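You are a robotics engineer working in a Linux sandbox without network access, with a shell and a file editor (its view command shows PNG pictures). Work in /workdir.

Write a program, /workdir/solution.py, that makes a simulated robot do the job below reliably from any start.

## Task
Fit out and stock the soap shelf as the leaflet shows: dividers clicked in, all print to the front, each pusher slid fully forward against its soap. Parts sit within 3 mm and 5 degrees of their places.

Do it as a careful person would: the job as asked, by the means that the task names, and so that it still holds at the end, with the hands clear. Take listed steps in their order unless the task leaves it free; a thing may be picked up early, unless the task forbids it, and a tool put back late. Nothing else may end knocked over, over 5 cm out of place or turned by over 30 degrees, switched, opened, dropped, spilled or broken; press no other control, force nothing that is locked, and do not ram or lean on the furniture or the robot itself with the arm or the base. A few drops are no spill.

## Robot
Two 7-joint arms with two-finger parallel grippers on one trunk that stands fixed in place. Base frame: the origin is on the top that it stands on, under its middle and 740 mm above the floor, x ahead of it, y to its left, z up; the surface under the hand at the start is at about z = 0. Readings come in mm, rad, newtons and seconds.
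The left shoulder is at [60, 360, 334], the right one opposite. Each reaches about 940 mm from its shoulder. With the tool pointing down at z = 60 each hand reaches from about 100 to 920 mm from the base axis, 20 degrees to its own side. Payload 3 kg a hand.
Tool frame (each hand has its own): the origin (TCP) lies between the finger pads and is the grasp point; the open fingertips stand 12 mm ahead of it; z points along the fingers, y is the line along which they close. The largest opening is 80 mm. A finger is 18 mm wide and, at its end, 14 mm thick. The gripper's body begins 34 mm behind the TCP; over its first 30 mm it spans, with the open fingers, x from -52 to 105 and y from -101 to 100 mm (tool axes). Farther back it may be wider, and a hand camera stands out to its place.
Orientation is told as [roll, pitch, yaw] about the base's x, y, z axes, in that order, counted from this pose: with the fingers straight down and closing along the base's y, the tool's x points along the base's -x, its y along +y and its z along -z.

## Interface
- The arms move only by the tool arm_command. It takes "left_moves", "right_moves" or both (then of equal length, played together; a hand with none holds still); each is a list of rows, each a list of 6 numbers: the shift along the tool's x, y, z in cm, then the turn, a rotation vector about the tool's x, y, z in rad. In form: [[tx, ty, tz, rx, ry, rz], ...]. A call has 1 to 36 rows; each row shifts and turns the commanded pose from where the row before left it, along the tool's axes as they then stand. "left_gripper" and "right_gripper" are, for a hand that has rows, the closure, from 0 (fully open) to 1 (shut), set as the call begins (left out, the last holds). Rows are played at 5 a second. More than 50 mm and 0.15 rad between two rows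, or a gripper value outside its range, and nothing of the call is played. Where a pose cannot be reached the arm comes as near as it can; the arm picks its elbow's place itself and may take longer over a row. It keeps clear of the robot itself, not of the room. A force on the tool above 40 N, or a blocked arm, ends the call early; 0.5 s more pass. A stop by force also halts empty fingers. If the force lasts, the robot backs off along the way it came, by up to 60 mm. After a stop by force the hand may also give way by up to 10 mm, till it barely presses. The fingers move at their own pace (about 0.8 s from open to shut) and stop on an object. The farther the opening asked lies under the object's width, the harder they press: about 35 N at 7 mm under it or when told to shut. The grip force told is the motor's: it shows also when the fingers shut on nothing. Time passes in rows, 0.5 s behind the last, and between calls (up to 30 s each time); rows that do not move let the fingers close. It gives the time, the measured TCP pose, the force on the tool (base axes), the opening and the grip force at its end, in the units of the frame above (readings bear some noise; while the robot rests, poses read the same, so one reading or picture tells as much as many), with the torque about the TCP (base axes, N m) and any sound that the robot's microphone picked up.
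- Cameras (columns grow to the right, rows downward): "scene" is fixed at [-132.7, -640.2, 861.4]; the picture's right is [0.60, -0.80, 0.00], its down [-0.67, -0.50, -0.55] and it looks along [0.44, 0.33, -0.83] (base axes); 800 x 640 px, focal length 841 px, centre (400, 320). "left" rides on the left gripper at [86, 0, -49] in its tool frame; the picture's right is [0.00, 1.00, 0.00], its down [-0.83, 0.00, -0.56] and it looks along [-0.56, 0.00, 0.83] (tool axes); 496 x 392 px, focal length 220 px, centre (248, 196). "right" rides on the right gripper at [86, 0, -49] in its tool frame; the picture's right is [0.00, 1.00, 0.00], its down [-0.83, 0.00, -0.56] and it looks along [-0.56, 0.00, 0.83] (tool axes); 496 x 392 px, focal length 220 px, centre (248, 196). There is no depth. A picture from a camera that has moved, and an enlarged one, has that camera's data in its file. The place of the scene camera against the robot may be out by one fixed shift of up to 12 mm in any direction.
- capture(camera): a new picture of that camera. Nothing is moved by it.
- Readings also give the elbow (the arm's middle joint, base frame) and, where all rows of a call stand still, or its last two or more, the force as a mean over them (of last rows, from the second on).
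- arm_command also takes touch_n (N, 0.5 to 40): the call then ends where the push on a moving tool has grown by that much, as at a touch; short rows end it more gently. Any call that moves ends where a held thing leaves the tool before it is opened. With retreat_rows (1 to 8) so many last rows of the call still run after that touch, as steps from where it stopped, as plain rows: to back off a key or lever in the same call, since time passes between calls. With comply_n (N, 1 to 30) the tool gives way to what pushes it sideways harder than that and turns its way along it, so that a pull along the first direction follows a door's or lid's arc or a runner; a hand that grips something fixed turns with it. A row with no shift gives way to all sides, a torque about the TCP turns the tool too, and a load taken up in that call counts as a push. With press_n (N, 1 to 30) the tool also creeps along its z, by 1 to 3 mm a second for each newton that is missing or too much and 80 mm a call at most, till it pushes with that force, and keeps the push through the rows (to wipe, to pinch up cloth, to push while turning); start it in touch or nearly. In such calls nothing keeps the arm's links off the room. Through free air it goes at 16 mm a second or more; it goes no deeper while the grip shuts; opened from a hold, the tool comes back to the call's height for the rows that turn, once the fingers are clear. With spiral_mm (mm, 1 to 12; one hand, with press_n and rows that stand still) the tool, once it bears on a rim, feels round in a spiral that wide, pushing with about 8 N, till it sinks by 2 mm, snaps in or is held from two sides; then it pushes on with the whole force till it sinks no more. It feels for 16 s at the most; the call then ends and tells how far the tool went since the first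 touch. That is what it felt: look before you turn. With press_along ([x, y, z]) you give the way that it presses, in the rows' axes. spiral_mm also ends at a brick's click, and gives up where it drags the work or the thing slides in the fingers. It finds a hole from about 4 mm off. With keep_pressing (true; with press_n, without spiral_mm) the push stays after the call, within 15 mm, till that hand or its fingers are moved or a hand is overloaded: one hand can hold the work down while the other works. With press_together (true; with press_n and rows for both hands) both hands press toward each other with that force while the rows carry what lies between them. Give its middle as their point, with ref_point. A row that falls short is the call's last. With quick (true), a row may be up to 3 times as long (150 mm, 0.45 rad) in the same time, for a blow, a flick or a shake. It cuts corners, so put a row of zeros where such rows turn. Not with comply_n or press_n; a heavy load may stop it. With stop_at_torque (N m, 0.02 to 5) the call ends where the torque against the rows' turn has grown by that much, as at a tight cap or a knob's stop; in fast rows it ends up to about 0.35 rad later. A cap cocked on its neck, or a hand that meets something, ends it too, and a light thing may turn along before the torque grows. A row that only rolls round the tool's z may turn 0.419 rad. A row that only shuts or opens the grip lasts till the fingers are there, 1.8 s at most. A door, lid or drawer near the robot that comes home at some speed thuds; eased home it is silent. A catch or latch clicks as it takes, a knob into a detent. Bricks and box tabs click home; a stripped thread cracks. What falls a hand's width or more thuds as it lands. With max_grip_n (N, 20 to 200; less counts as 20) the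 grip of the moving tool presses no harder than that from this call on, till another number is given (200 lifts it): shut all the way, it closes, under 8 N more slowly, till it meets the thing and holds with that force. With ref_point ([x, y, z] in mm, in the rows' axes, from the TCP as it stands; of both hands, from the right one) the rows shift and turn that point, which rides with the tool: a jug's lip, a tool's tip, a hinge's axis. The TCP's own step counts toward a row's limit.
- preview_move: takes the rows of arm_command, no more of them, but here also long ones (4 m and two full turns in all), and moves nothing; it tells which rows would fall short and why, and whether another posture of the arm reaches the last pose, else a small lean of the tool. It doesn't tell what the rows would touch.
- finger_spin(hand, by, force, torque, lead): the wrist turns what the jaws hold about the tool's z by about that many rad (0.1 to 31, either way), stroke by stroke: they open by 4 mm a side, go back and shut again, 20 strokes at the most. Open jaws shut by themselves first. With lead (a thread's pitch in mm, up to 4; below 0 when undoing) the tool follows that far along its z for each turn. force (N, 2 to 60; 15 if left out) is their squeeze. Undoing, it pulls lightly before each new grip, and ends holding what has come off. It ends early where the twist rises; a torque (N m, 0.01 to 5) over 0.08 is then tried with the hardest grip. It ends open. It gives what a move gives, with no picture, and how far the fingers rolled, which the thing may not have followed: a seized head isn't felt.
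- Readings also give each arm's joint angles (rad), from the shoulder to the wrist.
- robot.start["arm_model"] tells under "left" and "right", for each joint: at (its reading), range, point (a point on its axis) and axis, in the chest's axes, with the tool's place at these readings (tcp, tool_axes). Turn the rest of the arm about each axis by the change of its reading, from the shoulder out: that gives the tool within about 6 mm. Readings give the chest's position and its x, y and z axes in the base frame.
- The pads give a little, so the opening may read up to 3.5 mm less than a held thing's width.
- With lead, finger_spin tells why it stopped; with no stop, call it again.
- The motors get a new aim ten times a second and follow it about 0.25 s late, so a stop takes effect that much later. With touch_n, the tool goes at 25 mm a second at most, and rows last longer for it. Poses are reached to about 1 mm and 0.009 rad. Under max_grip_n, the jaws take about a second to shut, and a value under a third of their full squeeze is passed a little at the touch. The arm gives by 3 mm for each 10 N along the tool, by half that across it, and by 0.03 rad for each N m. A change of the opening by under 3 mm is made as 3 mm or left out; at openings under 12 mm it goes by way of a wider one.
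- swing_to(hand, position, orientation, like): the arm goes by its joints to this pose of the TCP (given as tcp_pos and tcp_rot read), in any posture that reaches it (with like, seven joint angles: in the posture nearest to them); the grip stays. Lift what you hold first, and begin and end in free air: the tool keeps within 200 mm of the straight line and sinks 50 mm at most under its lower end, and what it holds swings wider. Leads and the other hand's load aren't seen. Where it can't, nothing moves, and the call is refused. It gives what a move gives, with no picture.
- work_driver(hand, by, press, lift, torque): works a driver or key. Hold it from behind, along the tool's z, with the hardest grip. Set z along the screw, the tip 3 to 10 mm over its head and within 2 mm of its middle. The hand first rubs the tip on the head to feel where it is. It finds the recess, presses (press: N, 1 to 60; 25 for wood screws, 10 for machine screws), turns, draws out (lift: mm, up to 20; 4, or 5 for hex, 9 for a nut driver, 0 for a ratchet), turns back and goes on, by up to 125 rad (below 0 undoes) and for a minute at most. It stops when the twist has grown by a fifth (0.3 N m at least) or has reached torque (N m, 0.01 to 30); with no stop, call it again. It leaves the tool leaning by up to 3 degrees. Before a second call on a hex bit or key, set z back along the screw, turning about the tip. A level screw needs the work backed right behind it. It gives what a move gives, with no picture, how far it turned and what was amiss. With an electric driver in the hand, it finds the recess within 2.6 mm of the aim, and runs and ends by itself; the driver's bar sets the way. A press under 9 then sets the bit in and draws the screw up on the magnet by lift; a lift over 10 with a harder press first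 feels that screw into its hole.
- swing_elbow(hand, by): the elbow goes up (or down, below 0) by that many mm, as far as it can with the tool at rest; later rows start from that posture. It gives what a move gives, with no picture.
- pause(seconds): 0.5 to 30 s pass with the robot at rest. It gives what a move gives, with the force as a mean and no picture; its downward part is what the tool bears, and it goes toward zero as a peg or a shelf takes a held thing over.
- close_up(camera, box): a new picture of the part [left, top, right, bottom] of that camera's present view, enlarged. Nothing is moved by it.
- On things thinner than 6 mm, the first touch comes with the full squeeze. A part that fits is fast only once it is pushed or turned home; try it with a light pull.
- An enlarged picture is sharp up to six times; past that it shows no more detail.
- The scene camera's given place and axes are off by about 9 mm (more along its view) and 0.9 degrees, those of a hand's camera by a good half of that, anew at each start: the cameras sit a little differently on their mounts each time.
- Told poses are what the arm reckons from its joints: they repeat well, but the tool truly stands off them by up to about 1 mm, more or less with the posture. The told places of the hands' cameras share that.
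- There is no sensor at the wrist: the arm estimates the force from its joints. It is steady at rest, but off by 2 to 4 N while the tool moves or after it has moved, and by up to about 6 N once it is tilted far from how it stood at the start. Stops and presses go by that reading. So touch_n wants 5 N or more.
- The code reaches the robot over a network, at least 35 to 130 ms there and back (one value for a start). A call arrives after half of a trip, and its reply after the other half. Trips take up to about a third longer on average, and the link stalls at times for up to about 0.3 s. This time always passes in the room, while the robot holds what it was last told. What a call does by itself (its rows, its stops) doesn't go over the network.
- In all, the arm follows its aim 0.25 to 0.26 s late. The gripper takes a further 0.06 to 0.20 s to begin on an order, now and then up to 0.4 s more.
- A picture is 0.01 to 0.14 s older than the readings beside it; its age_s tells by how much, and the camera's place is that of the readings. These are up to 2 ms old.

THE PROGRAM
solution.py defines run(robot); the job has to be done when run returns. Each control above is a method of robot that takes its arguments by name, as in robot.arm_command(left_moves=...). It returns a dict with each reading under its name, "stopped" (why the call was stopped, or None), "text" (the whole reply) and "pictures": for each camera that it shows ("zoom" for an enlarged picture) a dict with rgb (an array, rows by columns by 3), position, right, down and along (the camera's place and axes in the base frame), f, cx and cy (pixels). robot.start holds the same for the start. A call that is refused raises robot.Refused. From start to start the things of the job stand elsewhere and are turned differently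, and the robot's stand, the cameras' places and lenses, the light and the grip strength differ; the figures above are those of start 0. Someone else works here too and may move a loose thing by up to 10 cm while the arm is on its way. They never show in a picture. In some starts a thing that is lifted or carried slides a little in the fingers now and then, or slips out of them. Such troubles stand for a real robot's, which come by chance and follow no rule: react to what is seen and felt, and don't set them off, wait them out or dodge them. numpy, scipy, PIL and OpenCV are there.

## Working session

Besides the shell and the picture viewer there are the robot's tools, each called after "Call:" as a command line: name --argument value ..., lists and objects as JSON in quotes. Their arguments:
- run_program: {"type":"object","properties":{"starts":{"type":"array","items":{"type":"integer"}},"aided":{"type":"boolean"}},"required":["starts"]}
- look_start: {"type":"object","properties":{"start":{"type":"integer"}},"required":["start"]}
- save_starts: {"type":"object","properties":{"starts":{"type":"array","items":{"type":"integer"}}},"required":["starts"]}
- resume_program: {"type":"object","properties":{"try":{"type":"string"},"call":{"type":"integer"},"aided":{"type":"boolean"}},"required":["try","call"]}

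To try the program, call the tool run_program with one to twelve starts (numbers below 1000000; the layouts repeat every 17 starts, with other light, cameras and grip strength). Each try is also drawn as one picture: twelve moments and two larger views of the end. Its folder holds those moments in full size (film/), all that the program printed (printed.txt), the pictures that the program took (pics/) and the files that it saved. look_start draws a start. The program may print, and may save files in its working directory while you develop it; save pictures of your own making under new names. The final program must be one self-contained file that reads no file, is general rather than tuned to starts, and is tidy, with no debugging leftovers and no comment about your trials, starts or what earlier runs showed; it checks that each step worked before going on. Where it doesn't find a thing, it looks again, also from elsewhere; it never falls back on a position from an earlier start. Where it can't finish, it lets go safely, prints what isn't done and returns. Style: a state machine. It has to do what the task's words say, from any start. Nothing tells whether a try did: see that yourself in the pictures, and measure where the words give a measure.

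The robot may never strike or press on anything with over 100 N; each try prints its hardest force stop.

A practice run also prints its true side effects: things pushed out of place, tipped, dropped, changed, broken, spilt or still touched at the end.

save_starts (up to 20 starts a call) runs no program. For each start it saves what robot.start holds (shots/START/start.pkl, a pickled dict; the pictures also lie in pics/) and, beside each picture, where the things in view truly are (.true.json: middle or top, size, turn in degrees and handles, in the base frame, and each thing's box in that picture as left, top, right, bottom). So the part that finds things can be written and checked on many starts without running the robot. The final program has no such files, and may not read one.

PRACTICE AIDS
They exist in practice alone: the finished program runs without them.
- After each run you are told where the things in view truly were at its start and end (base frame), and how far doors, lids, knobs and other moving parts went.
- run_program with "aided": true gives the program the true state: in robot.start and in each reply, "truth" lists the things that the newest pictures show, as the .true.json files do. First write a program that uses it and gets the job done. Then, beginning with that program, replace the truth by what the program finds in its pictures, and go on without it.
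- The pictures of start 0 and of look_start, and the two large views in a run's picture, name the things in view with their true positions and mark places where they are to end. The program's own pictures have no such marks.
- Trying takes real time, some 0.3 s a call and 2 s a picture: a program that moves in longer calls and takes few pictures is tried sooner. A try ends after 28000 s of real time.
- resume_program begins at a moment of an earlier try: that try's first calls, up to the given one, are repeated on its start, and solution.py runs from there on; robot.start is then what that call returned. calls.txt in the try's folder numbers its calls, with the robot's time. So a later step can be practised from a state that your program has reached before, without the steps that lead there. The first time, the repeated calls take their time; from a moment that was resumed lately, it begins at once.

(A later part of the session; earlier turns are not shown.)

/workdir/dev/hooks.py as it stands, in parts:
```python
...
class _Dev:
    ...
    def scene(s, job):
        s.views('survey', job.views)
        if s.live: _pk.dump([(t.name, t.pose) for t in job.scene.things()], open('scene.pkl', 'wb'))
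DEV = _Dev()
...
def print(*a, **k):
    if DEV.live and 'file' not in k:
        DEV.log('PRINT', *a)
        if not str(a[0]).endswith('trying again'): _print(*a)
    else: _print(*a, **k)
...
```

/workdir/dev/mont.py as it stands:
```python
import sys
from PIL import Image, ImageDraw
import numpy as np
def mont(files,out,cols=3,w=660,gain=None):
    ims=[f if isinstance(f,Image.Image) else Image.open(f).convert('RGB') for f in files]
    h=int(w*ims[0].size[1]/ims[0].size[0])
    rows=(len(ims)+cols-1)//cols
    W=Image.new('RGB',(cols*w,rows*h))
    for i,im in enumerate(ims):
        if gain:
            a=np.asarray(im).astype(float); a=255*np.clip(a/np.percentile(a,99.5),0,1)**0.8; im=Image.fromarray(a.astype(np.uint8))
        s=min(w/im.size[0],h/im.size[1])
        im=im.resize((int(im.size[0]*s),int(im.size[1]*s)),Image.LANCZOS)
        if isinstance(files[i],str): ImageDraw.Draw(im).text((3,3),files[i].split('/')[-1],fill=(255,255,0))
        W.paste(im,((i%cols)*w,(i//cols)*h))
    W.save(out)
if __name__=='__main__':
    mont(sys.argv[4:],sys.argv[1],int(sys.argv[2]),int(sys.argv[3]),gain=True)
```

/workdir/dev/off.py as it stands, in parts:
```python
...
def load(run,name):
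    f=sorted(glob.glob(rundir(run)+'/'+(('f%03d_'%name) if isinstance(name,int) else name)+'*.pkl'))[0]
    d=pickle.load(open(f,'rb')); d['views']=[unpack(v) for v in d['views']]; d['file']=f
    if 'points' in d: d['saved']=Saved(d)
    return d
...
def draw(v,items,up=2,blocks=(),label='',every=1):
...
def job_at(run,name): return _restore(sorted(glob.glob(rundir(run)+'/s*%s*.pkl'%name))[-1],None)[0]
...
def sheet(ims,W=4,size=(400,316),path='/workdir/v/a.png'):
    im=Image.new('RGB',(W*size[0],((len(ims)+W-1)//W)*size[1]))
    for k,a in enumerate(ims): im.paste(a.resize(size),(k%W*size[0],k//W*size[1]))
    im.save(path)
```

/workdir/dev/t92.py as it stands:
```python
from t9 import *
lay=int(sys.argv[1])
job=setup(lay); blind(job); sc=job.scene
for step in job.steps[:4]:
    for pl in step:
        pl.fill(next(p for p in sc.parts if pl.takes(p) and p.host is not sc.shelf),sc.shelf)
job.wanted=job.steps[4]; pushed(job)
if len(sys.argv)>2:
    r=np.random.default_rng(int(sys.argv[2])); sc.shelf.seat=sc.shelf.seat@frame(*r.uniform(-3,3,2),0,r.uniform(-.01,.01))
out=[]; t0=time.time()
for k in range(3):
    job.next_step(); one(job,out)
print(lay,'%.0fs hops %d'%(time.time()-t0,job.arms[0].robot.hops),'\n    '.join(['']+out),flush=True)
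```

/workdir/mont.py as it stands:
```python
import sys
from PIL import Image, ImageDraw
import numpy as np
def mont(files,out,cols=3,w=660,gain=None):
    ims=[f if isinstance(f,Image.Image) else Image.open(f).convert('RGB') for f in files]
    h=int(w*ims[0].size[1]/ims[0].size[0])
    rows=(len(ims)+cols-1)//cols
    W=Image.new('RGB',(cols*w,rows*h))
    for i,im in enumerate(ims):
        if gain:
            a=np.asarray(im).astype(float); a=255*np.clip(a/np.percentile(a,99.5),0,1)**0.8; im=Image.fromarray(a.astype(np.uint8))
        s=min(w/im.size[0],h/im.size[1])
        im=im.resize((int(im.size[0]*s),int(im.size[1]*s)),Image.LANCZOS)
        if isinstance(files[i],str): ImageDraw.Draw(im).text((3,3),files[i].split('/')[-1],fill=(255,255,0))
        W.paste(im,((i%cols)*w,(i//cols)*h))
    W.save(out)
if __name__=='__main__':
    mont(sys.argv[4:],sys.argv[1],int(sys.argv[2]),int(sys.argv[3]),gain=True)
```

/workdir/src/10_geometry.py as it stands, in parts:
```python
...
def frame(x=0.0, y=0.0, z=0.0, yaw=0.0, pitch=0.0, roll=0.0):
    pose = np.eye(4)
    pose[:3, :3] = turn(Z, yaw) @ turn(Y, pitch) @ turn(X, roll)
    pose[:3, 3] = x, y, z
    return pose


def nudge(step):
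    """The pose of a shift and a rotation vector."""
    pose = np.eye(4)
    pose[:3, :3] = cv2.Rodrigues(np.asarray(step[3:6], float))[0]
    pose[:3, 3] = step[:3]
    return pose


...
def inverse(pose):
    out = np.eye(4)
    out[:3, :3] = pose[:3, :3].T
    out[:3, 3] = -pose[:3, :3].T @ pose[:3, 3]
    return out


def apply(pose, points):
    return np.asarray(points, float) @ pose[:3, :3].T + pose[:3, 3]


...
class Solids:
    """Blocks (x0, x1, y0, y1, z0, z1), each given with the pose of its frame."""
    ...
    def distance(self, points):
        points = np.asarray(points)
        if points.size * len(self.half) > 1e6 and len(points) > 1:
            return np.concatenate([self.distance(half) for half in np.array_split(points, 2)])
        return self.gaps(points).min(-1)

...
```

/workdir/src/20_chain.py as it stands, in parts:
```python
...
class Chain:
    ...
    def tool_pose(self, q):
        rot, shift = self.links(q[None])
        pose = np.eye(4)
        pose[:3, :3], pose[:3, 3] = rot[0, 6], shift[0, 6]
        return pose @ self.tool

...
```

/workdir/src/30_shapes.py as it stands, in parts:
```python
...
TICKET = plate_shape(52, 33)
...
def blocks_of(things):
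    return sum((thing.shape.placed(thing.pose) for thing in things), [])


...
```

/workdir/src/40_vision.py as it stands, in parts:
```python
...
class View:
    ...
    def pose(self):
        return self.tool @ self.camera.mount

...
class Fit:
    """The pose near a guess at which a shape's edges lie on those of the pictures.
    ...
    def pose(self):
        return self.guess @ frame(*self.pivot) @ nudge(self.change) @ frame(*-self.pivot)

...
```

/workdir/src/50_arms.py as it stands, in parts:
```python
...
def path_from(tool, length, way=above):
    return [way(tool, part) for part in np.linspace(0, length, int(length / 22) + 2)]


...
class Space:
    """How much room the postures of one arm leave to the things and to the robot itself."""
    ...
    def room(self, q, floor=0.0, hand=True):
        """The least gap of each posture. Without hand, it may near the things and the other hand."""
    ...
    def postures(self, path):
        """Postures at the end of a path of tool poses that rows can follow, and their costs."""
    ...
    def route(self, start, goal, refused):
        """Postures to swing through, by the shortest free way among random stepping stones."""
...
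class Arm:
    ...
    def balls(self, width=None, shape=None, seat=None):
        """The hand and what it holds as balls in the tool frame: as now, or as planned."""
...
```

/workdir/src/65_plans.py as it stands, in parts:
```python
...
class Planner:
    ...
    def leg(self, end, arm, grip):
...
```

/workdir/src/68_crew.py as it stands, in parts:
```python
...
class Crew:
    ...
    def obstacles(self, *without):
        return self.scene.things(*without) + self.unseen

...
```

```bash
cd /workdir; cat src/65_plans.py
```

```text
# ------------------------------------------------------------------- the leaflet and the grips

class Place:
    """Where the leaflet wants a part: its seat in the shelf, and the height at which it enters."""

    def __init__(self, name, shape, x, y, z, rim, flavour=None):
        self.name, self.shape, self.flavour = name, shape, flavour
        self.seat, self.rim, self.part = frame(x, y, z), rim, None

    def takes(self, part):
        return (part.shape, part.flavour) == (self.shape, self.flavour)

    def fill(self, part, shelf):
        self.part, part.seat, part.host = part, self.seat, shelf

    def filled(self):
        return self.part is not None and self.part.seat is self.seat


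def leaflet_steps():
    """The places in the leaflet's order. Within one list the order is free."""
    def boxes(x, which):
        return [Place(f'{which} {f} soap', BOX, x, y, RUNNER_Z, 64, f) for f, y in LANE_Y.items()]

    def tickets(*flavours):
        return [Place(f'{f} ticket', TICKET, TICKET_X, LANE_Y[f], SEAT_Z, STRIP_Z, f)
                for f in flavours]

    return [[Place('divider', DIVIDER, 0, y, SEAT_Z, RAIL_Z) for y in DIVIDER_Y],
            [Place('front stop', STOP, STOP_X, y, SEAT_Z, RAIL_Z) for y in LANE_Y.values()],
            boxes(LANE_FRONT + 20, 'first'), boxes(LANE_FRONT + 76, 'second'),
            [Place(f'{f} pusher', PUSHER, LANE_FRONT + 64, y, RUNNER_Z, None, f)
             for f, y in LANE_Y.items()],
            tickets('rose', 'ocean'), tickets('lemon'),
            [Place('sign', SIGN, SIGN_X, 0, SEAT_Z, RAIL_Z)]]


class Grip:
    """One way of holding a part: the tool's pose in the part's frame, and the openings it needs.

    Grips of one kind differ only by a shift. A pinch takes a plate that lies flat by its edges.
    """

    def __init__(self, tool, width, overlap, kind, cost, pinch, gentle):
        self.tool, self.width, self.overlap = tool, width, overlap
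        self.kind, self.cost, self.pinch, self.force = kind, cost, pinch, 20 if gentle else 200
        self.wide, self.loose = (width + 14, width + 9) if width < 10 else (width + 16, width + 7)

    def at(self, seat):
        """This grip as it has turned out, with the part at that seat in the hand."""
        grip = copy.copy(self)
        grip.tool, grip.kind = inverse(seat), ('as it is', *self.kind)
        return grip

    def squared(self, seat):
        """A part's seat in the hand after the fingers have squared it up between them."""
        return nudge(step_of(seat @ self.tool) * (1, 0, 1, 0, 1, 0)) @ inverse(self.tool)


def block_grips(shape, block, up, across):
    """Grips that come onto one face of a block and close along one of its axes."""
    limits = np.reshape(block, (3, 2))
    face = np.eye(4)
    face[:3, :3] = np.column_stack([np.cross(up, across), across, -up])
    length, width, depth = np.diff(limits)[:, 0] @ abs(face[:3, :3])
    face[:3, 3] = limits.mean(1) + up * depth / 2
    pinch, edgewise = depth < 10, shape is not BOX and width > 10
    if pinch:
        overlaps = {13: 0.5, 8: 0.7, 5: 1, 2.6: 2}
    else:
        overlaps = {TICKET: {13: 0, 9: 1, 5: 2, 4: 2.5}, BOX: {24: 0, 17: 1}}.get(shape, {21: 0, 15: 0.8, 10: 1.8})
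    leans = (5, 10, 17, 26) if shape is TICKET and not pinch else (12, 24, 36)
    if length < 10:
        asides = (6,) * (shape is TICKET)
    else:
        asides = (25, 50) if length > 100 else (length / 2 - 7 if pinch else length / 4,)
    leans, asides = ((0, *values, *np.negative(values)) for values in (leans, asides))
    for overlap, lean, aside in itertools.product(overlaps, leans, asides):
        tip = overlap - pinch * 9 * abs(np.sin(np.radians(lean)))
        if tip > 0.5:
            along, askew = (0, aside) if length < 10 else (aside, 0)
            tool = face @ frame(along, 0, tip, pitch=np.radians(lean)) @ frame(askew, 0, -12)
            cost = (overlaps[overlap] + abs(lean) / (5 if overlap < 3 else 18)
                    + abs(aside) / min(15, 2 * length) + 2 * (width > 55) + 1.5 * (edgewise != (shape is TICKET)))
            grip = Grip(tool, round(width), overlap, (*up, *across, lean), cost, pinch, edgewise)
            grip.label = '%s/%s o%g l%d a%d' % (*('zyx.XYZ'[int(v @ (1, 2, 3)) + 3] for v in (up, across)), overlap, lean, aside)  # dev
            yield grip


@functools.cache
def grips(shape):
    """All the ways in which a part may be held, the best liked first."""
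    blocks = [(-72, 72, -1.5, 1.5, 2, 52)] if shape is DIVIDER else shape.blocks
    axes = [*np.eye(3), *-np.eye(3)]
    every = [grip for block, up, across in itertools.product(blocks, axes, axes)
             if up @ across == 0 and np.subtract(block[1::2], block[0::2]) @ abs(across) < 60
             for grip in block_grips(shape, block, up, across)]
    if len(shape.blocks) > 1 or shape is BOX:
        every = [g for g in every if gap(shape, [np.eye(4)], [(hand_shape(g.width + 5), g.tool)]) > 2]
    return sorted(every, key=lambda grip: grip.cost)


@functools.cache
def hands_agree(giving, taking):
    """Whether one hand can take a part from the other, and that one then draw back."""
    if giving.tool[:3, 2] @ taking.tool[:3, 2] > 0.55:
        return False
    giver, taker = hand_shape(giving.loose), hand_shape(taking.wide)
    return (gap(taker, [behind(taking.tool, back) for back in (0, 15, 35)], [(giver, giving.tool)]) > 4
            and gap(giver, [behind(giving.tool, back) for back in (15, 35)], [(taker, taking.tool)]) > 4)


def hand_room(things, tool, opening, heights):
    """The least gap between the hand, at some heights over a tool pose, and the table and things."""
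    hand, poses = hand_shape(opening), [above(tool, height) for height in heights]
    near = [(t.shape, t.pose) for t in things
            if Solids(t.shape.placed(t.pose)).distance(tool[:3, 3] + 50 * Z) < 170]
    return min(hand.foot(poses[0]), gap(hand, poses, near) if near else np.inf)


def by_cost(entries):
    return sorted(entries, key=lambda entry: entry[0])


def crowding(tool):
    """A cost for a hand so near the base of an arm that the robot may not let it go there."""
    x, y, z = apply(tool, HAND_GUARD[:, :3]).T
    from_base = np.linalg.norm([x - 65.4, abs(y) - 352.6, np.maximum(z - 125, 0)], axis=0) - 90
    return 10 * ramp((from_base - HAND_GUARD[:, 3]).min(), 6, -6)


def nudges(seat, side):
    """Costs and tool poses at which the shut fingers touch the top of a ticket from one side."""
    below_top = 5 * (side < 0)
    for lean, roll, swerve, aside, yaw in itertools.product(
            (0.1, 0.2, 0.3, 0.4), (0, 0.25, -0.25, 0.45, -0.45), (0, 0.3, -0.3, 0.6, -0.6), (0, 14, -14), (0, np.pi)):
        touch = seat @ frame(0, aside, TICKET.height - below_top, 0, -lean, roll) @ frame(yaw=swerve)
        yield (3 * (lean + abs(roll) + abs(swerve)) + abs(aside) / 14,
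               touch @ frame(9 * side, -14 * side * np.sign(swerve), 7 + below_top, yaw) @ FINGERS_DOWN)


def free_shifts(part, things):
    """Costs and shifts by which a part can slide: the more they bring it into the open, the better."""
    solids, hull = Solids(blocks_of(things)), apply(part.pose, part.shape.hull)
    for bearing in np.arange(24) * np.pi / 12:
        lengths = np.arange(4, 141, 4)
        shifts = lengths[:, None] * turn(Z, bearing)[:, 0]
        room, middles = solids.distance(hull + shifts[:, None]).min(1), part.middle() + shifts
        free = np.minimum.accumulate(room) > min(solids.distance(hull).min(), 1) - 0.7
        costs = (3 * ramp(room, 50, 0) + 4 * ramp(solids.distance(middles * (1, 1, 0) + 70 * Z), 110, 20)
                 + np.maximum(np.linalg.norm(middles - (300, 0, 0), axis=1) - 250, 0) / 25
                 + lengths / 100 + 4 * ramp(lengths, 60, 10))
        yield from zip(costs[free][4::5], shifts[free][4::5])


def touches(part, random):
    """Costs and tool poses at which a corner of the shut fingers rests on top of a part."""
    points, normals = part.shape.skin
    tops = apply(part.pose, points[unit(normals) @ part.pose[2, :3] > 0.5])
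    tips = np.array(list(itertools.product((-9, 9), (-14, 14), (12,))))
    for top in random.choice(tops, 15000):
        yaw, pitch, roll = random.uniform(-1, 1, 3) * (np.pi, 0.85, 0.45)
        tool = frame(0, 0, 0, yaw, pitch, roll) @ FINGERS_DOWN
        tool[:3, 3] = top - min(apply(tool, tips), key=lambda tip: tip[2])
        off_middle = np.linalg.norm(top - part.middle()) / np.ptp(tops, axis=0).max()
        yield 2 * (abs(pitch) + abs(roll)) + top[2] / 15 + 4 * off_middle + crowding(tool), tool


def drags(part, things, random):
    """Ways for a fingertip to draw a part along: a cost, a path out, and its start and shift."""
    shifts = by_cost(free_shifts(part, things))
    things = [t for t in things if Solids(t.shape.placed(t.pose)).distance(part.middle()) < 320]
    for cost, start in by_cost(touches(part, random)):
        if shifts and all(hand_room(things, start, 0, (height,)) > 2 for height in (0, 30, 70)):
            for more, shift in shifts:
                path = [frame(*share * shift) @ start for share in np.linspace(1, 0, 8)]
                if (hand_room(things, path[0], 0, (0, 30, 70)) > 2
                        and all(hand_room(things, pose, 0, (0,)) > 2 for pose in path)):
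                    yield cost + 2 * more, path + path_from(start, 80)[1:], (start, frame(*shift))
                    break


Leg = collections.namedtuple('Leg', 'cost arm grip opening short lift')
HAND_OVER_COST, PASSES = 6.0, (1, 2, 3)


class Planner:
    """The ways of bringing a part to its place: in one hand, or passed from hand to hand.

    A leg is one hand's work at one end, 'take' or 'give'. Where the fingers have no room beside a
    seated ticket, they give it so many mm short of its seat.
    """

    def __init__(self, arms, busy, things, part, goal, rim, barred):
        self.arms, self.busy, self.things, self.part, self.barred = arms, busy, things, part, barred
        self.poses = {'take': part.pose, 'give': goal}
        lies_on = part.host.shape.height if part.stands() and part.host else part.shape.foot(part.pose)
        self.rims = {'take': lies_on, 'give': rim}
        self.fits, self.efforts, self.best_legs = {}, {}, {}

    def fit(self, end, grip):
        """Cost, opening and shortfall with which the hand has room at one end; None if it has none."""
        tool = self.poses[end] @ grip.tool
        if tool[2, 2] > -0.62:
            return None
        if end == 'take':
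            for penalty, opening in ((0, grip.wide), (1.5, grip.loose)):
                room = hand_room(self.things, tool, opening, (2.5 * grip.pinch, 12, 25, 50, 75))
                if room > 1.8:
                    return penalty + 3 * ramp(room, 8, 2), opening, 0
        elif hand_room(self.things, tool, grip.loose, (7 * (self.part.shape is TICKET), 30, 60)) > 0.8:
            short = next(s for s in range(8) if hand_room(self.things, tool, grip.loose, (s,)) > 0.8)
            return short / 3, grip.loose, short
        return None

    def leg(self, end, arm, grip):
        if (end, arm, grip.kind) in self.barred:
            return None
        if (end, grip) not in self.fits:
            self.fits[end, grip] = self.fit(end, grip)
        if self.fits[end, grip] is None:
            return None
        cost, opening, short = self.fits[end, grip]
        key, pose, shape = (end, arm, grip.kind, grip.overlap), self.poses[end], self.part.shape
        if key not in self.efforts:
            space = Space(arm, self.things, arm.balls(grip.wide, shape, inverse(grip.tool)),
                          arm.other.rest_for(pose))
            self.efforts[key] = space.lift(pose @ grip.tool, shape.foot(pose), self.rims[end])
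        effort, lift = self.efforts[key]
        if lift is None:
            return None
        return Leg(cost + effort + crowding(pose @ grip.tool), arm, grip, opening, short, lift)

    def direct(self):
        """The cost and the legs of the best way in one hand."""
        best = np.inf, []
        for grip, arm in itertools.product(grips(self.part.shape), self.arms):
            cost, legs = grip.cost + 0.4 * (arm is not self.busy), []
            for end in ('take', 'give'):
                tilted = (self.poses['give'] @ grip.tool)[2, 2] > -0.62
                leg = None if tilted or cost + 1 > best[0] else self.leg(end, arm, grip)
                cost, legs = cost + (leg.cost if leg else np.inf), legs + [leg]
            if cost < best[0]:
                best = cost, legs
        return best

    def legs(self, end, arm):
        """The best legs of an arm at one end."""
        if (end, arm) not in self.best_legs:
            found = self.best_legs[end, arm] = []
            for grip in grips(self.part.shape):
                if len(found) >= 30 and grip.cost > found[0][0] + 1:
                    break
                leg = self.leg(end, arm, grip)
                if leg:
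                    bisect.insort(found, (grip.cost + leg.cost, leg), key=lambda entry: entry[0])
        return self.best_legs[end, arm][:40]

    def onward(self, arm, grip, passes):
        """The cost and the legs of the best way from a hold to the place with so many hand-overs."""
        def agrees(taking):
            return ('pass', grip.kind, taking.kind) not in self.barred and hands_agree(grip, taking)

        if not self.legs('give', arm.other if passes % 2 else arm):
            return np.inf, []
        if passes == 1:
            return next(((HAND_OVER_COST + cost, [leg]) for cost, leg in self.legs('give', arm.other)
                         if agrees(leg.grip)), (np.inf, []))
        for firm in (g for g in grips(self.part.shape) if g.kind[-1] == 0 and g.overlap > 7 and agrees(g)):
            cost, legs = self.onward(arm.other, firm, passes - 1)
            if legs:
                return HAND_OVER_COST + firm.cost + cost, [Leg(0, arm.other, firm, firm.wide, 0, 0), *legs]
        return np.inf, []

    def relayed(self):
        """The cost and the legs of the best way with hand-overs."""
        takes = by_cost(entry for arm in self.arms for entry in self.legs('take', arm))
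        best = np.inf, []
        for passes, (cost, leg) in itertools.product(PASSES, takes):
            if cost + HAND_OVER_COST * passes + 1 < best[0]:
                more, legs = self.onward(leg.arm, leg.grip, passes)
                if cost + more < best[0]:
                    best = cost + more, [leg] + legs
        return best


def viewpoint(target, distance, yaw, lean):
    """The tool pose from which the camera has a point in the clear part of its view."""
    pose = frame(yaw=yaw, pitch=np.radians(lean)) @ FINGERS_DOWN
    pose[:3, 3] = target - pose[:3, :3] @ ((86, 0, -49) + distance * np.array([-0.34, 0, 0.94]))
    return pose


def meetings(giver, tools, things):
    """Poses of a held part at which the other hand can come to one of these tool poses on it.

    Each is given as the giver's posture and pose and that tool pose, the most comfortable first.
    """
    random, taker, own = np.random.default_rng(0), giver.other, inverse(giver.load.seat)
    solids, found = Solids(blocks_of(things)), []
    things = things + [unseen(0, 740, -700, 700, 80)]
    for _ in range(400):
        tool = tools[random.integers(len(tools))]
        half = np.arccos(np.clip(own[:3, 2] @ tool[:3, 2], -1, 1)) / 2
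        facing = turn(X, np.array([-half, half]) * giver.outward) @ -Z
        rot = Rotation.align_vectors(facing, [own[:3, 2], tool[:3, 2]] + random.normal(0, 0.05, (2, 3)))[0]
        pose = frame(*random.uniform((280, -200, 200), (480, 200, 350)),
                     *random.uniform(-1, 1, 3) * (0.9, 0.6, 0.7))
        pose = pose @ nudge(np.r_[0, 0, 0, rot.as_rotvec()]) @ frame(*-giver.load.shape.middle)
        giver_space = Space(giver, things, giver.balls(), taker.rest_for(pose))
        postures, costs = giver_space.postures(path_from(pose @ own, 90, behind)[::-1])
        if len(costs):
            q = postures[costs.argmin()]
            taker_space = Space(taker, things, taker.balls(), q)
            more = taker_space.postures(path_from(pose @ tool, 110, behind))[1].min(initial=np.inf)
            over_things = ramp(solids.distance(pose[:3, 3] * (1, 1, 0)), 120, 0)
            if np.isfinite(more):
                found.append((costs.min() + more + 2 * over_things + pose[2, 3] / 80, q, pose @ own, tool))
        if len(found) == 12:
            break
    DEV.log('   meetings', _, [round(float(f[0]), 1) for f in found])  # dev
    return [entry[1:] for entry in by_cost(found)]
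```

```bash
cd /workdir; sed -n '635,$p' runs/052_start310/log.txt | awk '/== insert/{exit} 1' | tail -22 | cut -c1-210; cd dev; export OMP_NUM_THREADS=1 OPENBLAS_NUM_THREADS=1
cat > t105.py <<'E'
from off import *
ims=[]
r='052_start310'
for n in (121,122,156):
    try: f=load(r,n)
    except Exception as e: print(n,e); continue
    print(f['file'])
    for v in f['views'][:2]: ims.append(draw(v,[(f['saved'],f['guess'])],blocks=f['blocks'],label=r+' %d'%n))
sheet(ims,2,(500,395))
E
python3 t105.py
```

```text
    glide r [347.8 177.8 324.8] err [-0.3  0.1  0.3] [-1.  5.  4.] F [-0.  1. -3.] w 68.2  
    glide r [361.2 192.9 330.7] err [ 0.2  0.4 -0.8] [-2. -4.  2.] F [-1.  1. -0.] w 68.2 {'touch_n': 7} 
   closed 51.1 [-0.6  0.2 -0.5] [ 0.61  0.13  0.15  0.01  0.   -0.01]
    glide l [415.5 261.7 365.7] err [-0.   0.8  0.4] [0. 0. 0.] F [ 2. -0. -3.] w 40.0  
== hold  call 701 t=1119 real=996
   TRUE ocean ticket d [-1.8 -0.2 -1.4] tilt 33 believed 32.7 
   fit 118 held ocean ticket sup 0.95 n 237 d [-0.44  0.28  0.7 ] [-4.3  5.7 10.7]
  onward [('left', 'Z/y o4 l0 a6', 5, 31)]
== hand_over  call 702 t=1119 real=999
   meetings 15 [10.9, 6.7, 7.5, 5.5, 6.8, 7.5, 6.7, 7.0, 8.8, 7.4, 7.0, 6.0]
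   fit 119 offered ocean ticket sup 0.98 n 223 d [-1.25 -0.18  0.42] [15.9 23.8 -8.4]
    glide l [402.7  26.3 354.5] err [0.4 0.1 0.1] [-2. -3.  1.] F [-0. -2.  1.] w 68.2  
   fit 120 offered ocean ticket sup 0.92 n 231 d [ 0.15  0.26 -0.15] [-4.2 -4.3  1. ]
    glide l [420.4   9.1 313.1] err [-0.6  0.4 -0.5] [-3. -0.  2.] F [ 1. -2. -2.] w 68.2  
    glide l [424.7   4.7 302.8] err [-0.1 -0.3  0.3] [-3. -0.  2.] F [ 1. -1. -0.] w 68.2 {'touch_n': 7} 
   closed 51.1 [ 0.4 -2.  -0.2] [ 0.61  0.18 -0.38  0.   -0.   -0.  ]
    glide r [466.7 -76.8 316.9] err [-0.5 -0.3 -0.5] [ 1. -1. -2.] F [ 0.  2. -0.] w 59.2  
== hold  call 725 t=1161 real=1029
   TRUE ocean ticket d [ 0.3 -0.  -2.2] tilt 31 believed 30.9 
   fit 121 held ocean ticket sup 0.88 n 227 d [-0.   -0.03 -0.11] [-9.2  2.   0.5]
== carry  call 726 t=1161 real=1030
    swing r [ 428. -667.  371.] [ 0.75 -0.8  -1.16  2.17 -0.73  1.42  0.4 ] dq 0.06  
/workdir/runs/052_start310/f121_held_ocean_ticket.pkl
/workdir/runs/052_start310/f122_held_ocean_ticket.pkl
156 list index out of range
```

View /workdir/v/a.png

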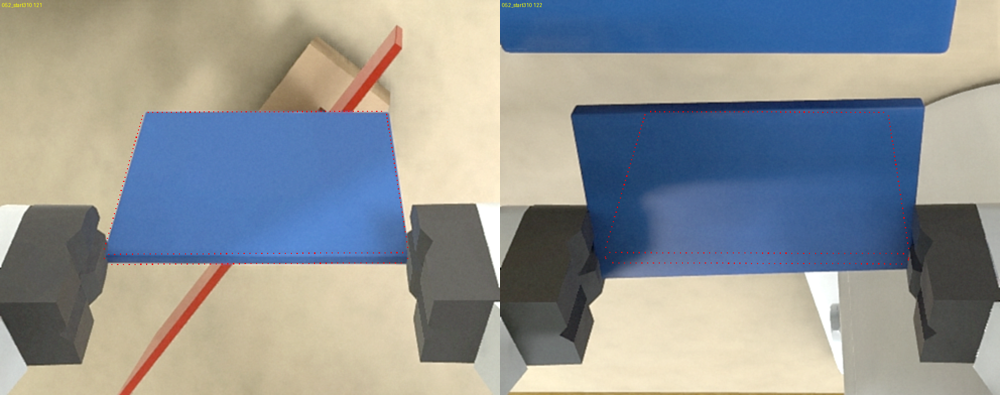

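```bash
cd /workdir/dev; awk '$6<=5 {m=0; for(i=NF-2;i<=NF;i++){split($i,a,"/"); if(a[1]>m)m=a[1]}; if (m<0.72) print}' /tmp/s.txt | head -30
export OMP_NUM_THREADS=1 OPENBLAS_NUM_THREADS=1
cat > t106.py <<'E'
from off import *
DEV.quiet=True
f=load('052_start310',122); shape=TICKET
closing=np.clip(1-(f['spread'][:3]-0.7)/1.5,0,1); print(closing,f['pivot'])
true=apply(f['guess'],shape.middle+(15.7,0.4,12.4))
for a in np.arange(-5,6)*0.55:
    t=time.time()
    pv=f['pivot']
    g=f['guess']@frame(*pv)@nudge(np.r_[0,0,0,a*closing])@frame(*-pv)
    fit=Fit(f['views'],shape,g,np.r_[0.7+14*(1-closing),0.015+.35*closing],f['blocks'],pv)
    print('%.2f %.2f %d n%d %.1fs'%(a,fit.support,np.linalg.norm(apply(fit.pose,shape.middle)-true),fit.visible,time.time()-t))
E
python3 t106.py
```

```text
042_72 49 divider 1 err 0 0° | 0.61/0 0.55/13 0.55/33
042_74 26 divider 1 err 4 0° | 0.56/4 0.33/16 0.46/38
042_74 29 divider 1 err 3 0° | 0.00/2 0.34/16 0.39/30
042_74 31 divider 1 err 3 0° | 0.00/1 0.34/16 0.47/21
042_74 34 divider 1 err 3 0° | 0.47/3 0.36/16 0.35/15
042_74 36 divider 1 err 3 0° | 0.00/2 0.36/16 0.36/20
049_55 27 divider 1 err 0 0° | 0.62/2 0.51/7 0.47/25
049_55 29 divider 1 err 1 0° | 0.63/2 0.49/16 0.60/30
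040_37 159 sign 2 err 0 0° | 0.68/2 0.70/5 0.68/4
040_37 229 sign 2 err 3 0° | 0.70/5 0.70/5 0.71/5
042_66 82 soap 1 err 1 8° | 0.53/2 0.53/11 0.32/12
048_114 40 stop 2 err 1 0° | 0.65/1 0.71/1 0.69/1
048_114 47 stop 2 err 2 0° | 0.60/1 0.67/1 0.61/2
051_203 45 stop 2 err 1 0° | 0.58/1 0.52/0 0.55/0
038_12 136 ticket 1 err 1 1° | 0.00/1 0.00/1 0.00/1
038_12 144 ticket 1 err 1 0° | 0.00/1 0.00/1 0.00/1
038_4 139 ticket 1 err 1 0° | 0.00/1 0.00/1 0.00/1
038_5 130 ticket 1 err 1 0° | 0.00/1 0.00/1 0.00/1
038_6 164 ticket 1 err 2 0° | 0.00/2 0.00/2 0.00/2
038_6 170 ticket 1 err 1 0° | 0.00/1 0.00/1 0.00/1
038_6 172 ticket 1 err 2 0° | 0.00/2 0.00/2 0.00/2
038_7 152 ticket 1 err 2 0° | 0.00/2 0.00/2 0.00/2
038_9 124 ticket 1 err 2 0° | 0.00/2 0.00/2 0.00/2
038_9 158 ticket 1 err 1 0° | 0.00/1 0.00/1 0.00/1
[0.   1.   0.01] [ 6.62  0.03 41.49]
-2.75 0.19 27 n84 0.1s
-2.20 0.53 26 n197 0.1s
-1.65 0.85 1 n222 0.1s
-1.10 0.74 2 n105 0.1s
-0.55 0.21 2 n179 0.1s
0.00 0.38 16 n237 0.1s
0.55 0.18 28 n217 0.1s
1.10 0.75 34 n249 0.1s
1.65 0.45 26 n114 0.0s
2.20 0.41 30 n115 0.0s
2.75 0.76 31 n59 0.0s
```

```bash
cd /workdir/dev; sed -n '727,736p' ../runs/052_start310/calls.txt | cut -c1-330; ls ../runs/052_start310 | grep "s07[23]"
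```

```text
727 1163.2 s swing_to
728 1165.1 s swing_to
729 1167.0 s swing_to
730 1168.7 s swing_to
731 1170.4 s swing_to
732 1172.1 s swing_to
733 1173.4 s swing_to
734 1173.5 s preview_move
735 1173.5 s close_up
736 1173.6 s close_up
s0725_hold.pkl
s0726_carry.pkl
s0734_insert.pkl
```

```bash
cd /workdir/dev; export OMP_NUM_THREADS=1 OPENBLAS_NUM_THREADS=1
cat > t107.py <<'E'
from off import *
DEV.quiet=True
job=job_at('052_start310','0726_carry'); end=job_at('052_start310','0734_insert')
arm,part=job.busy,job.part
arm.other.q=end.busy.other.q
goal=job.scene.shelf.pose@job.place.seat
path=path_from(goal@inverse(part.seat),job.leg.lift)
things=job.obstacles(); sp=Space(arm,things,arm.balls())
P,c=sp.postures(path); c=c+.4*np.linalg.norm(P-arm.q,axis=1); q=P[c.argmin()]
print(q,end.busy.q)
way=sp.route(arm.q,q,[])
S=Solids(blocks_of(t for t in things))
for a,b in zip(way,way[1:]):
    print('edge',a,b)
    for qq in np.linspace(a,b,9):
        T=arm.chain.tool_pose(qq); pp=T@part.seat
        print(T[:3,3].round(),'tilt %.0f'%np.degrees(np.arccos(pp[2,2])),'room %.0f'%sp.room(qq[None])[0],'ticket %.0f'%S.distance(apply(pp,TICKET.points)).min())
E
python3 t107.py
```

```text
[ 0.9   0.63  0.5   1.84 -0.42  0.78 -1.52] [ 0.89  0.64  0.51  1.84 -0.43  0.78 -1.51]
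edge [ 1.08 -0.25 -0.34  2.62 -0.23  0.22 -3.3 ] [ 0.8   0.19  0.12  2.22 -0.53  0.38 -2.02]
[424.   4. 303.] tilt 31 room 100 ticket 101
[428. -12. 300.] tilt 30 room 99 ticket 100
[431. -29. 295.] tilt 29 room 99 ticket 100
[432. -46. 288.] tilt 28 room 99 ticket 100
[433. -63. 280.] tilt 28 room 98 ticket 99
[433. -80. 271.] tilt 27 room 96 ticket 97
[432. -98. 261.] tilt 27 room 96 ticket 97
[ 430. -115.  250.] tilt 26 room 100 ticket 101
[ 428. -132.  240.] tilt 25 room 103 ticket 109
edge [ 0.8   0.19  0.12  2.22 -0.53  0.38 -2.02] [ 0.67  0.39  0.46  1.6  -0.63  0.91 -1.48]
[ 428. -132.  240.] tilt 25 room 103 ticket 109
[ 432. -151.  252.] tilt 26 room 122 ticket 132
[ 436. -170.  266.] tilt 26 room 140 ticket 154
[ 440. -187.  281.] tilt 26 room 159 ticket 160
[ 443. -203.  297.] tilt 27 room 165 ticket 165
[ 445. -218.  314.] tilt 27 room 171 ticket 172
[ 448. -231.  331.] tilt 27 room 177 ticket 178
[ 451. -242.  350.] tilt 28 room 183 ticket 184
[ 455. -252.  369.] tilt 28 room 184 ticket 189
edge [ 0.67  0.39  0.46  1.6  -0.63  0.91 -1.48] [ 0.9   0.63  0.5   1.84 -0.42  0.78 -1.52]
[ 455. -252.  369.] tilt 28 room 184 ticket 189
[ 426. -263.  333.] tilt 24 room 165 ticket 197
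[ 395. -272.  299.] tilt 21 room 137 ticket 181
[ 363. -278.  265.] tilt 17 room 110 ticket 135
[ 329. -281.  233.] tilt 14 room 84 ticket 90
[ 295. -282.  201.] tilt 10 room 52 ticket 53
[ 261. -279.  171.] tilt 7 room 22 ticket 24
[ 226. -274.  142.] tilt 3 room 3 ticket 5
[ 191. -266.  114.] tilt 0 room 7 ticket 27
```

```bash
cd /workdir/dev; grep -n "\.room(" ../src/*.py hooks.py t9.py t92.py | cut -c1-170; cat t9.py | head -70
```

```text
../src/50_arms.py:87:                room = self.room(q, hand=last) if last or k % 3 == 0 else np.full(len(q), 99)
../src/50_arms.py:119:        at_ends = self.room(ends, floor) - 2
../src/50_arms.py:123:            return self.room(q, floor) > np.minimum(25, (at_ends + 40 * away).min(1))
../src/50_arms.py:133:                q = near[(self.room(near, floor) - 999 * (self.chain.slack(near).min(1) < 0.08)).argmax()]
hooks.py:29:        s.log('refused', str(why)[:24], arm.side[0], arm.q, q, 'other', arm.other.q, 'room %.0f' % space.room(q[None])[0], 'gap %.0f' % d.min(), [int(k) for k
from fake import *
DEV.quiet=True
def setup(lay):
    job=Job(Fake(lay)); sc=job.scene; T=LAY[str(lay)]['things']
    P=lambda t: frame(*t['centre'][:2],0,np.radians(t['yaw']+90))
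    c=np.array([(350,-150),(350,-50),(350,-150),(350,-150),(300,-200),(350,150),(300,-200),(350,-150),(350,-50),(350,150),(350,50),(350,-50),(350,-150),(350,50),(350,50),(350,0),(350,150)][lay])
    sc.shelf.seat=frame(*c)
    L=[(562,-123,1.7),(544,-42,.7),(500,-202,5),(526,-276,0),(502,-177,-2.6),(506,39,0),(465,-329,-1.5),(515,-306,1.7),(548,-47,-1),(506,92,-3),(558,61,-1.5),(528,-116,0),(517,-227,-10),(492,-97,-3),(545,-41,-.6),(507,-89,-5),(544,58,2.3)][lay]
    sc.leaflet.seat=frame(L[0],L[1],0,np.radians(L[2]))@LEAFLET_SEAT
    sc.stand.seat=P([t for t in T if 'sign' in t['name']][0])
    d=max([t for t in T if t['name']=='divider'],key=lambda t:t['centre'][1]); sc.rack.seat=P(d)@frame(y=-54)
    sc.holder.seat=P([t for t in T if t['name']=='ocean soap ticket'][0])@frame(100)
    for f in FLAVOURS:
        for b,t in zip([b for b in sc.boxes if b.flavour==f],[t for t in T if t['name']==f+' soap box']): b.seat=P(t)
    for p,f in zip([p for p in sc.parts if p.shape is TICKET],('ocean','rose','lemon')): p.flavour=f; p.name=f+' ticket'
    for a in job.arms: a.glide(raised(a.pose,400-a.pose[2,3]))
    for arm in sorted(job.arms, key=lambda a: -a.outward * a.pose[1, 3]): job.park(arm)
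    job.unseen=[]; job.outlooks=None
    return job
def blind(job):
    """perfect senses"""
    sc=job.scene
    for a in job.arms:
        a.look=lambda *x,**k: None
    sc.sight=lambda h,*a: h.pose; sc.sight_part=lambda *a: True; sc.pose_of=lambda p,*a: p.pose
    sc.sight_load=lambda *a,**k: None; sc.pose_in_air=lambda p,g,*a: g
    def close_on(arm,grip,pose,old=job.close_on):
        arm.robot.stop_at=grip.width; r=old(arm,grip,pose); arm.robot.stop_at=0; return r
    job.close_on=close_on
def one(job,out):
    """one part, from choose to release"""
    sc=job.scene; st=job.choose; trail=[]; t0=time.time()
    try:
        for n in range(40):
            if st==job.insert: break
            nx=st()
            if nx==job.grasp or nx==job.hand_over or nx==job.insert: trail.append('%s %s %.1f%s%s'%(job.leg.arm.side[0],job.leg.grip.label,job.leg.cost,' s%d'%job.leg.short if job.leg.short else '',' low%d'%job.leg.lift if 0<job.leg.lift<100 else ''))
            elif (st,nx) in ((job.approach,job.choose),(job.carry,job.hold),(job.hand_over,job.hold)) and not (st==job.hand_over and job.busy is job.leg.arm): trail.append('NOWAY '+st.__name__)
            st=nx
        arm=job.busy; arm.load=None; job.place.fill(job.part,sc.shelf); job.part.last_seen=[]; arm.jaws(job.leg.opening)
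        if len(trail)>2 or job.leg.grip.cost+job.leg.cost>6 or 'low' in str(trail) or time.time()-t0>15: out.append('%s: %s %.0fs'%(job.part.name,trail,time.time()-t0))
        return True
    except (Trouble,Stuck) as e:
        pl=job.wanted[0]; p=next(p for p in sc.parts if pl.takes(p) and p.host is not sc.shelf); out.append('FAIL %s %s %s %.0fs'%(e,trail,None if p.seat is None else p.pose[:2,3],time.time()-t0)); pl.fill(p,sc.shelf)
        for a in job.arms: a.load=None
        if os.environ.get('TB'): import traceback; traceback.print_exc(); pickle.dump([a.q for a in job.arms],open('/tmp/q.pkl','wb')); print([a.q for a in job.arms],[a.pose[:3,3] for a in job.arms]); sys.exit()
        for b in sc.lost(): b.seat=b.last_seen[-1]; b.last_seen=[]
        job.back_off()
        return False
def pushed(job):
    sc=job.scene
    for pl in job.wanted: pl.fill(next(p for p in sc.pushers if pl.takes(p)),sc.shelf)
    for b in sc.boxes: b.seat[0,3]=LANE_FRONT + (16 if b.seat[0, 3] < -30 else 48)
if __name__=='__main__':
  for lay in map(int,sys.argv[1:]):
    job=setup(lay); blind(job); t0=time.time(); out=[]
    while True:
        st=job.next_step()
        if st==job.inspect: break
        if st==job.push: pushed(job); continue
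        one(job,out)
    print(lay,'%.0fs hops %d'%(time.time()-t0,job.arms[0].robot.hops),'\n    '.join(['']+out),flush=True)
```

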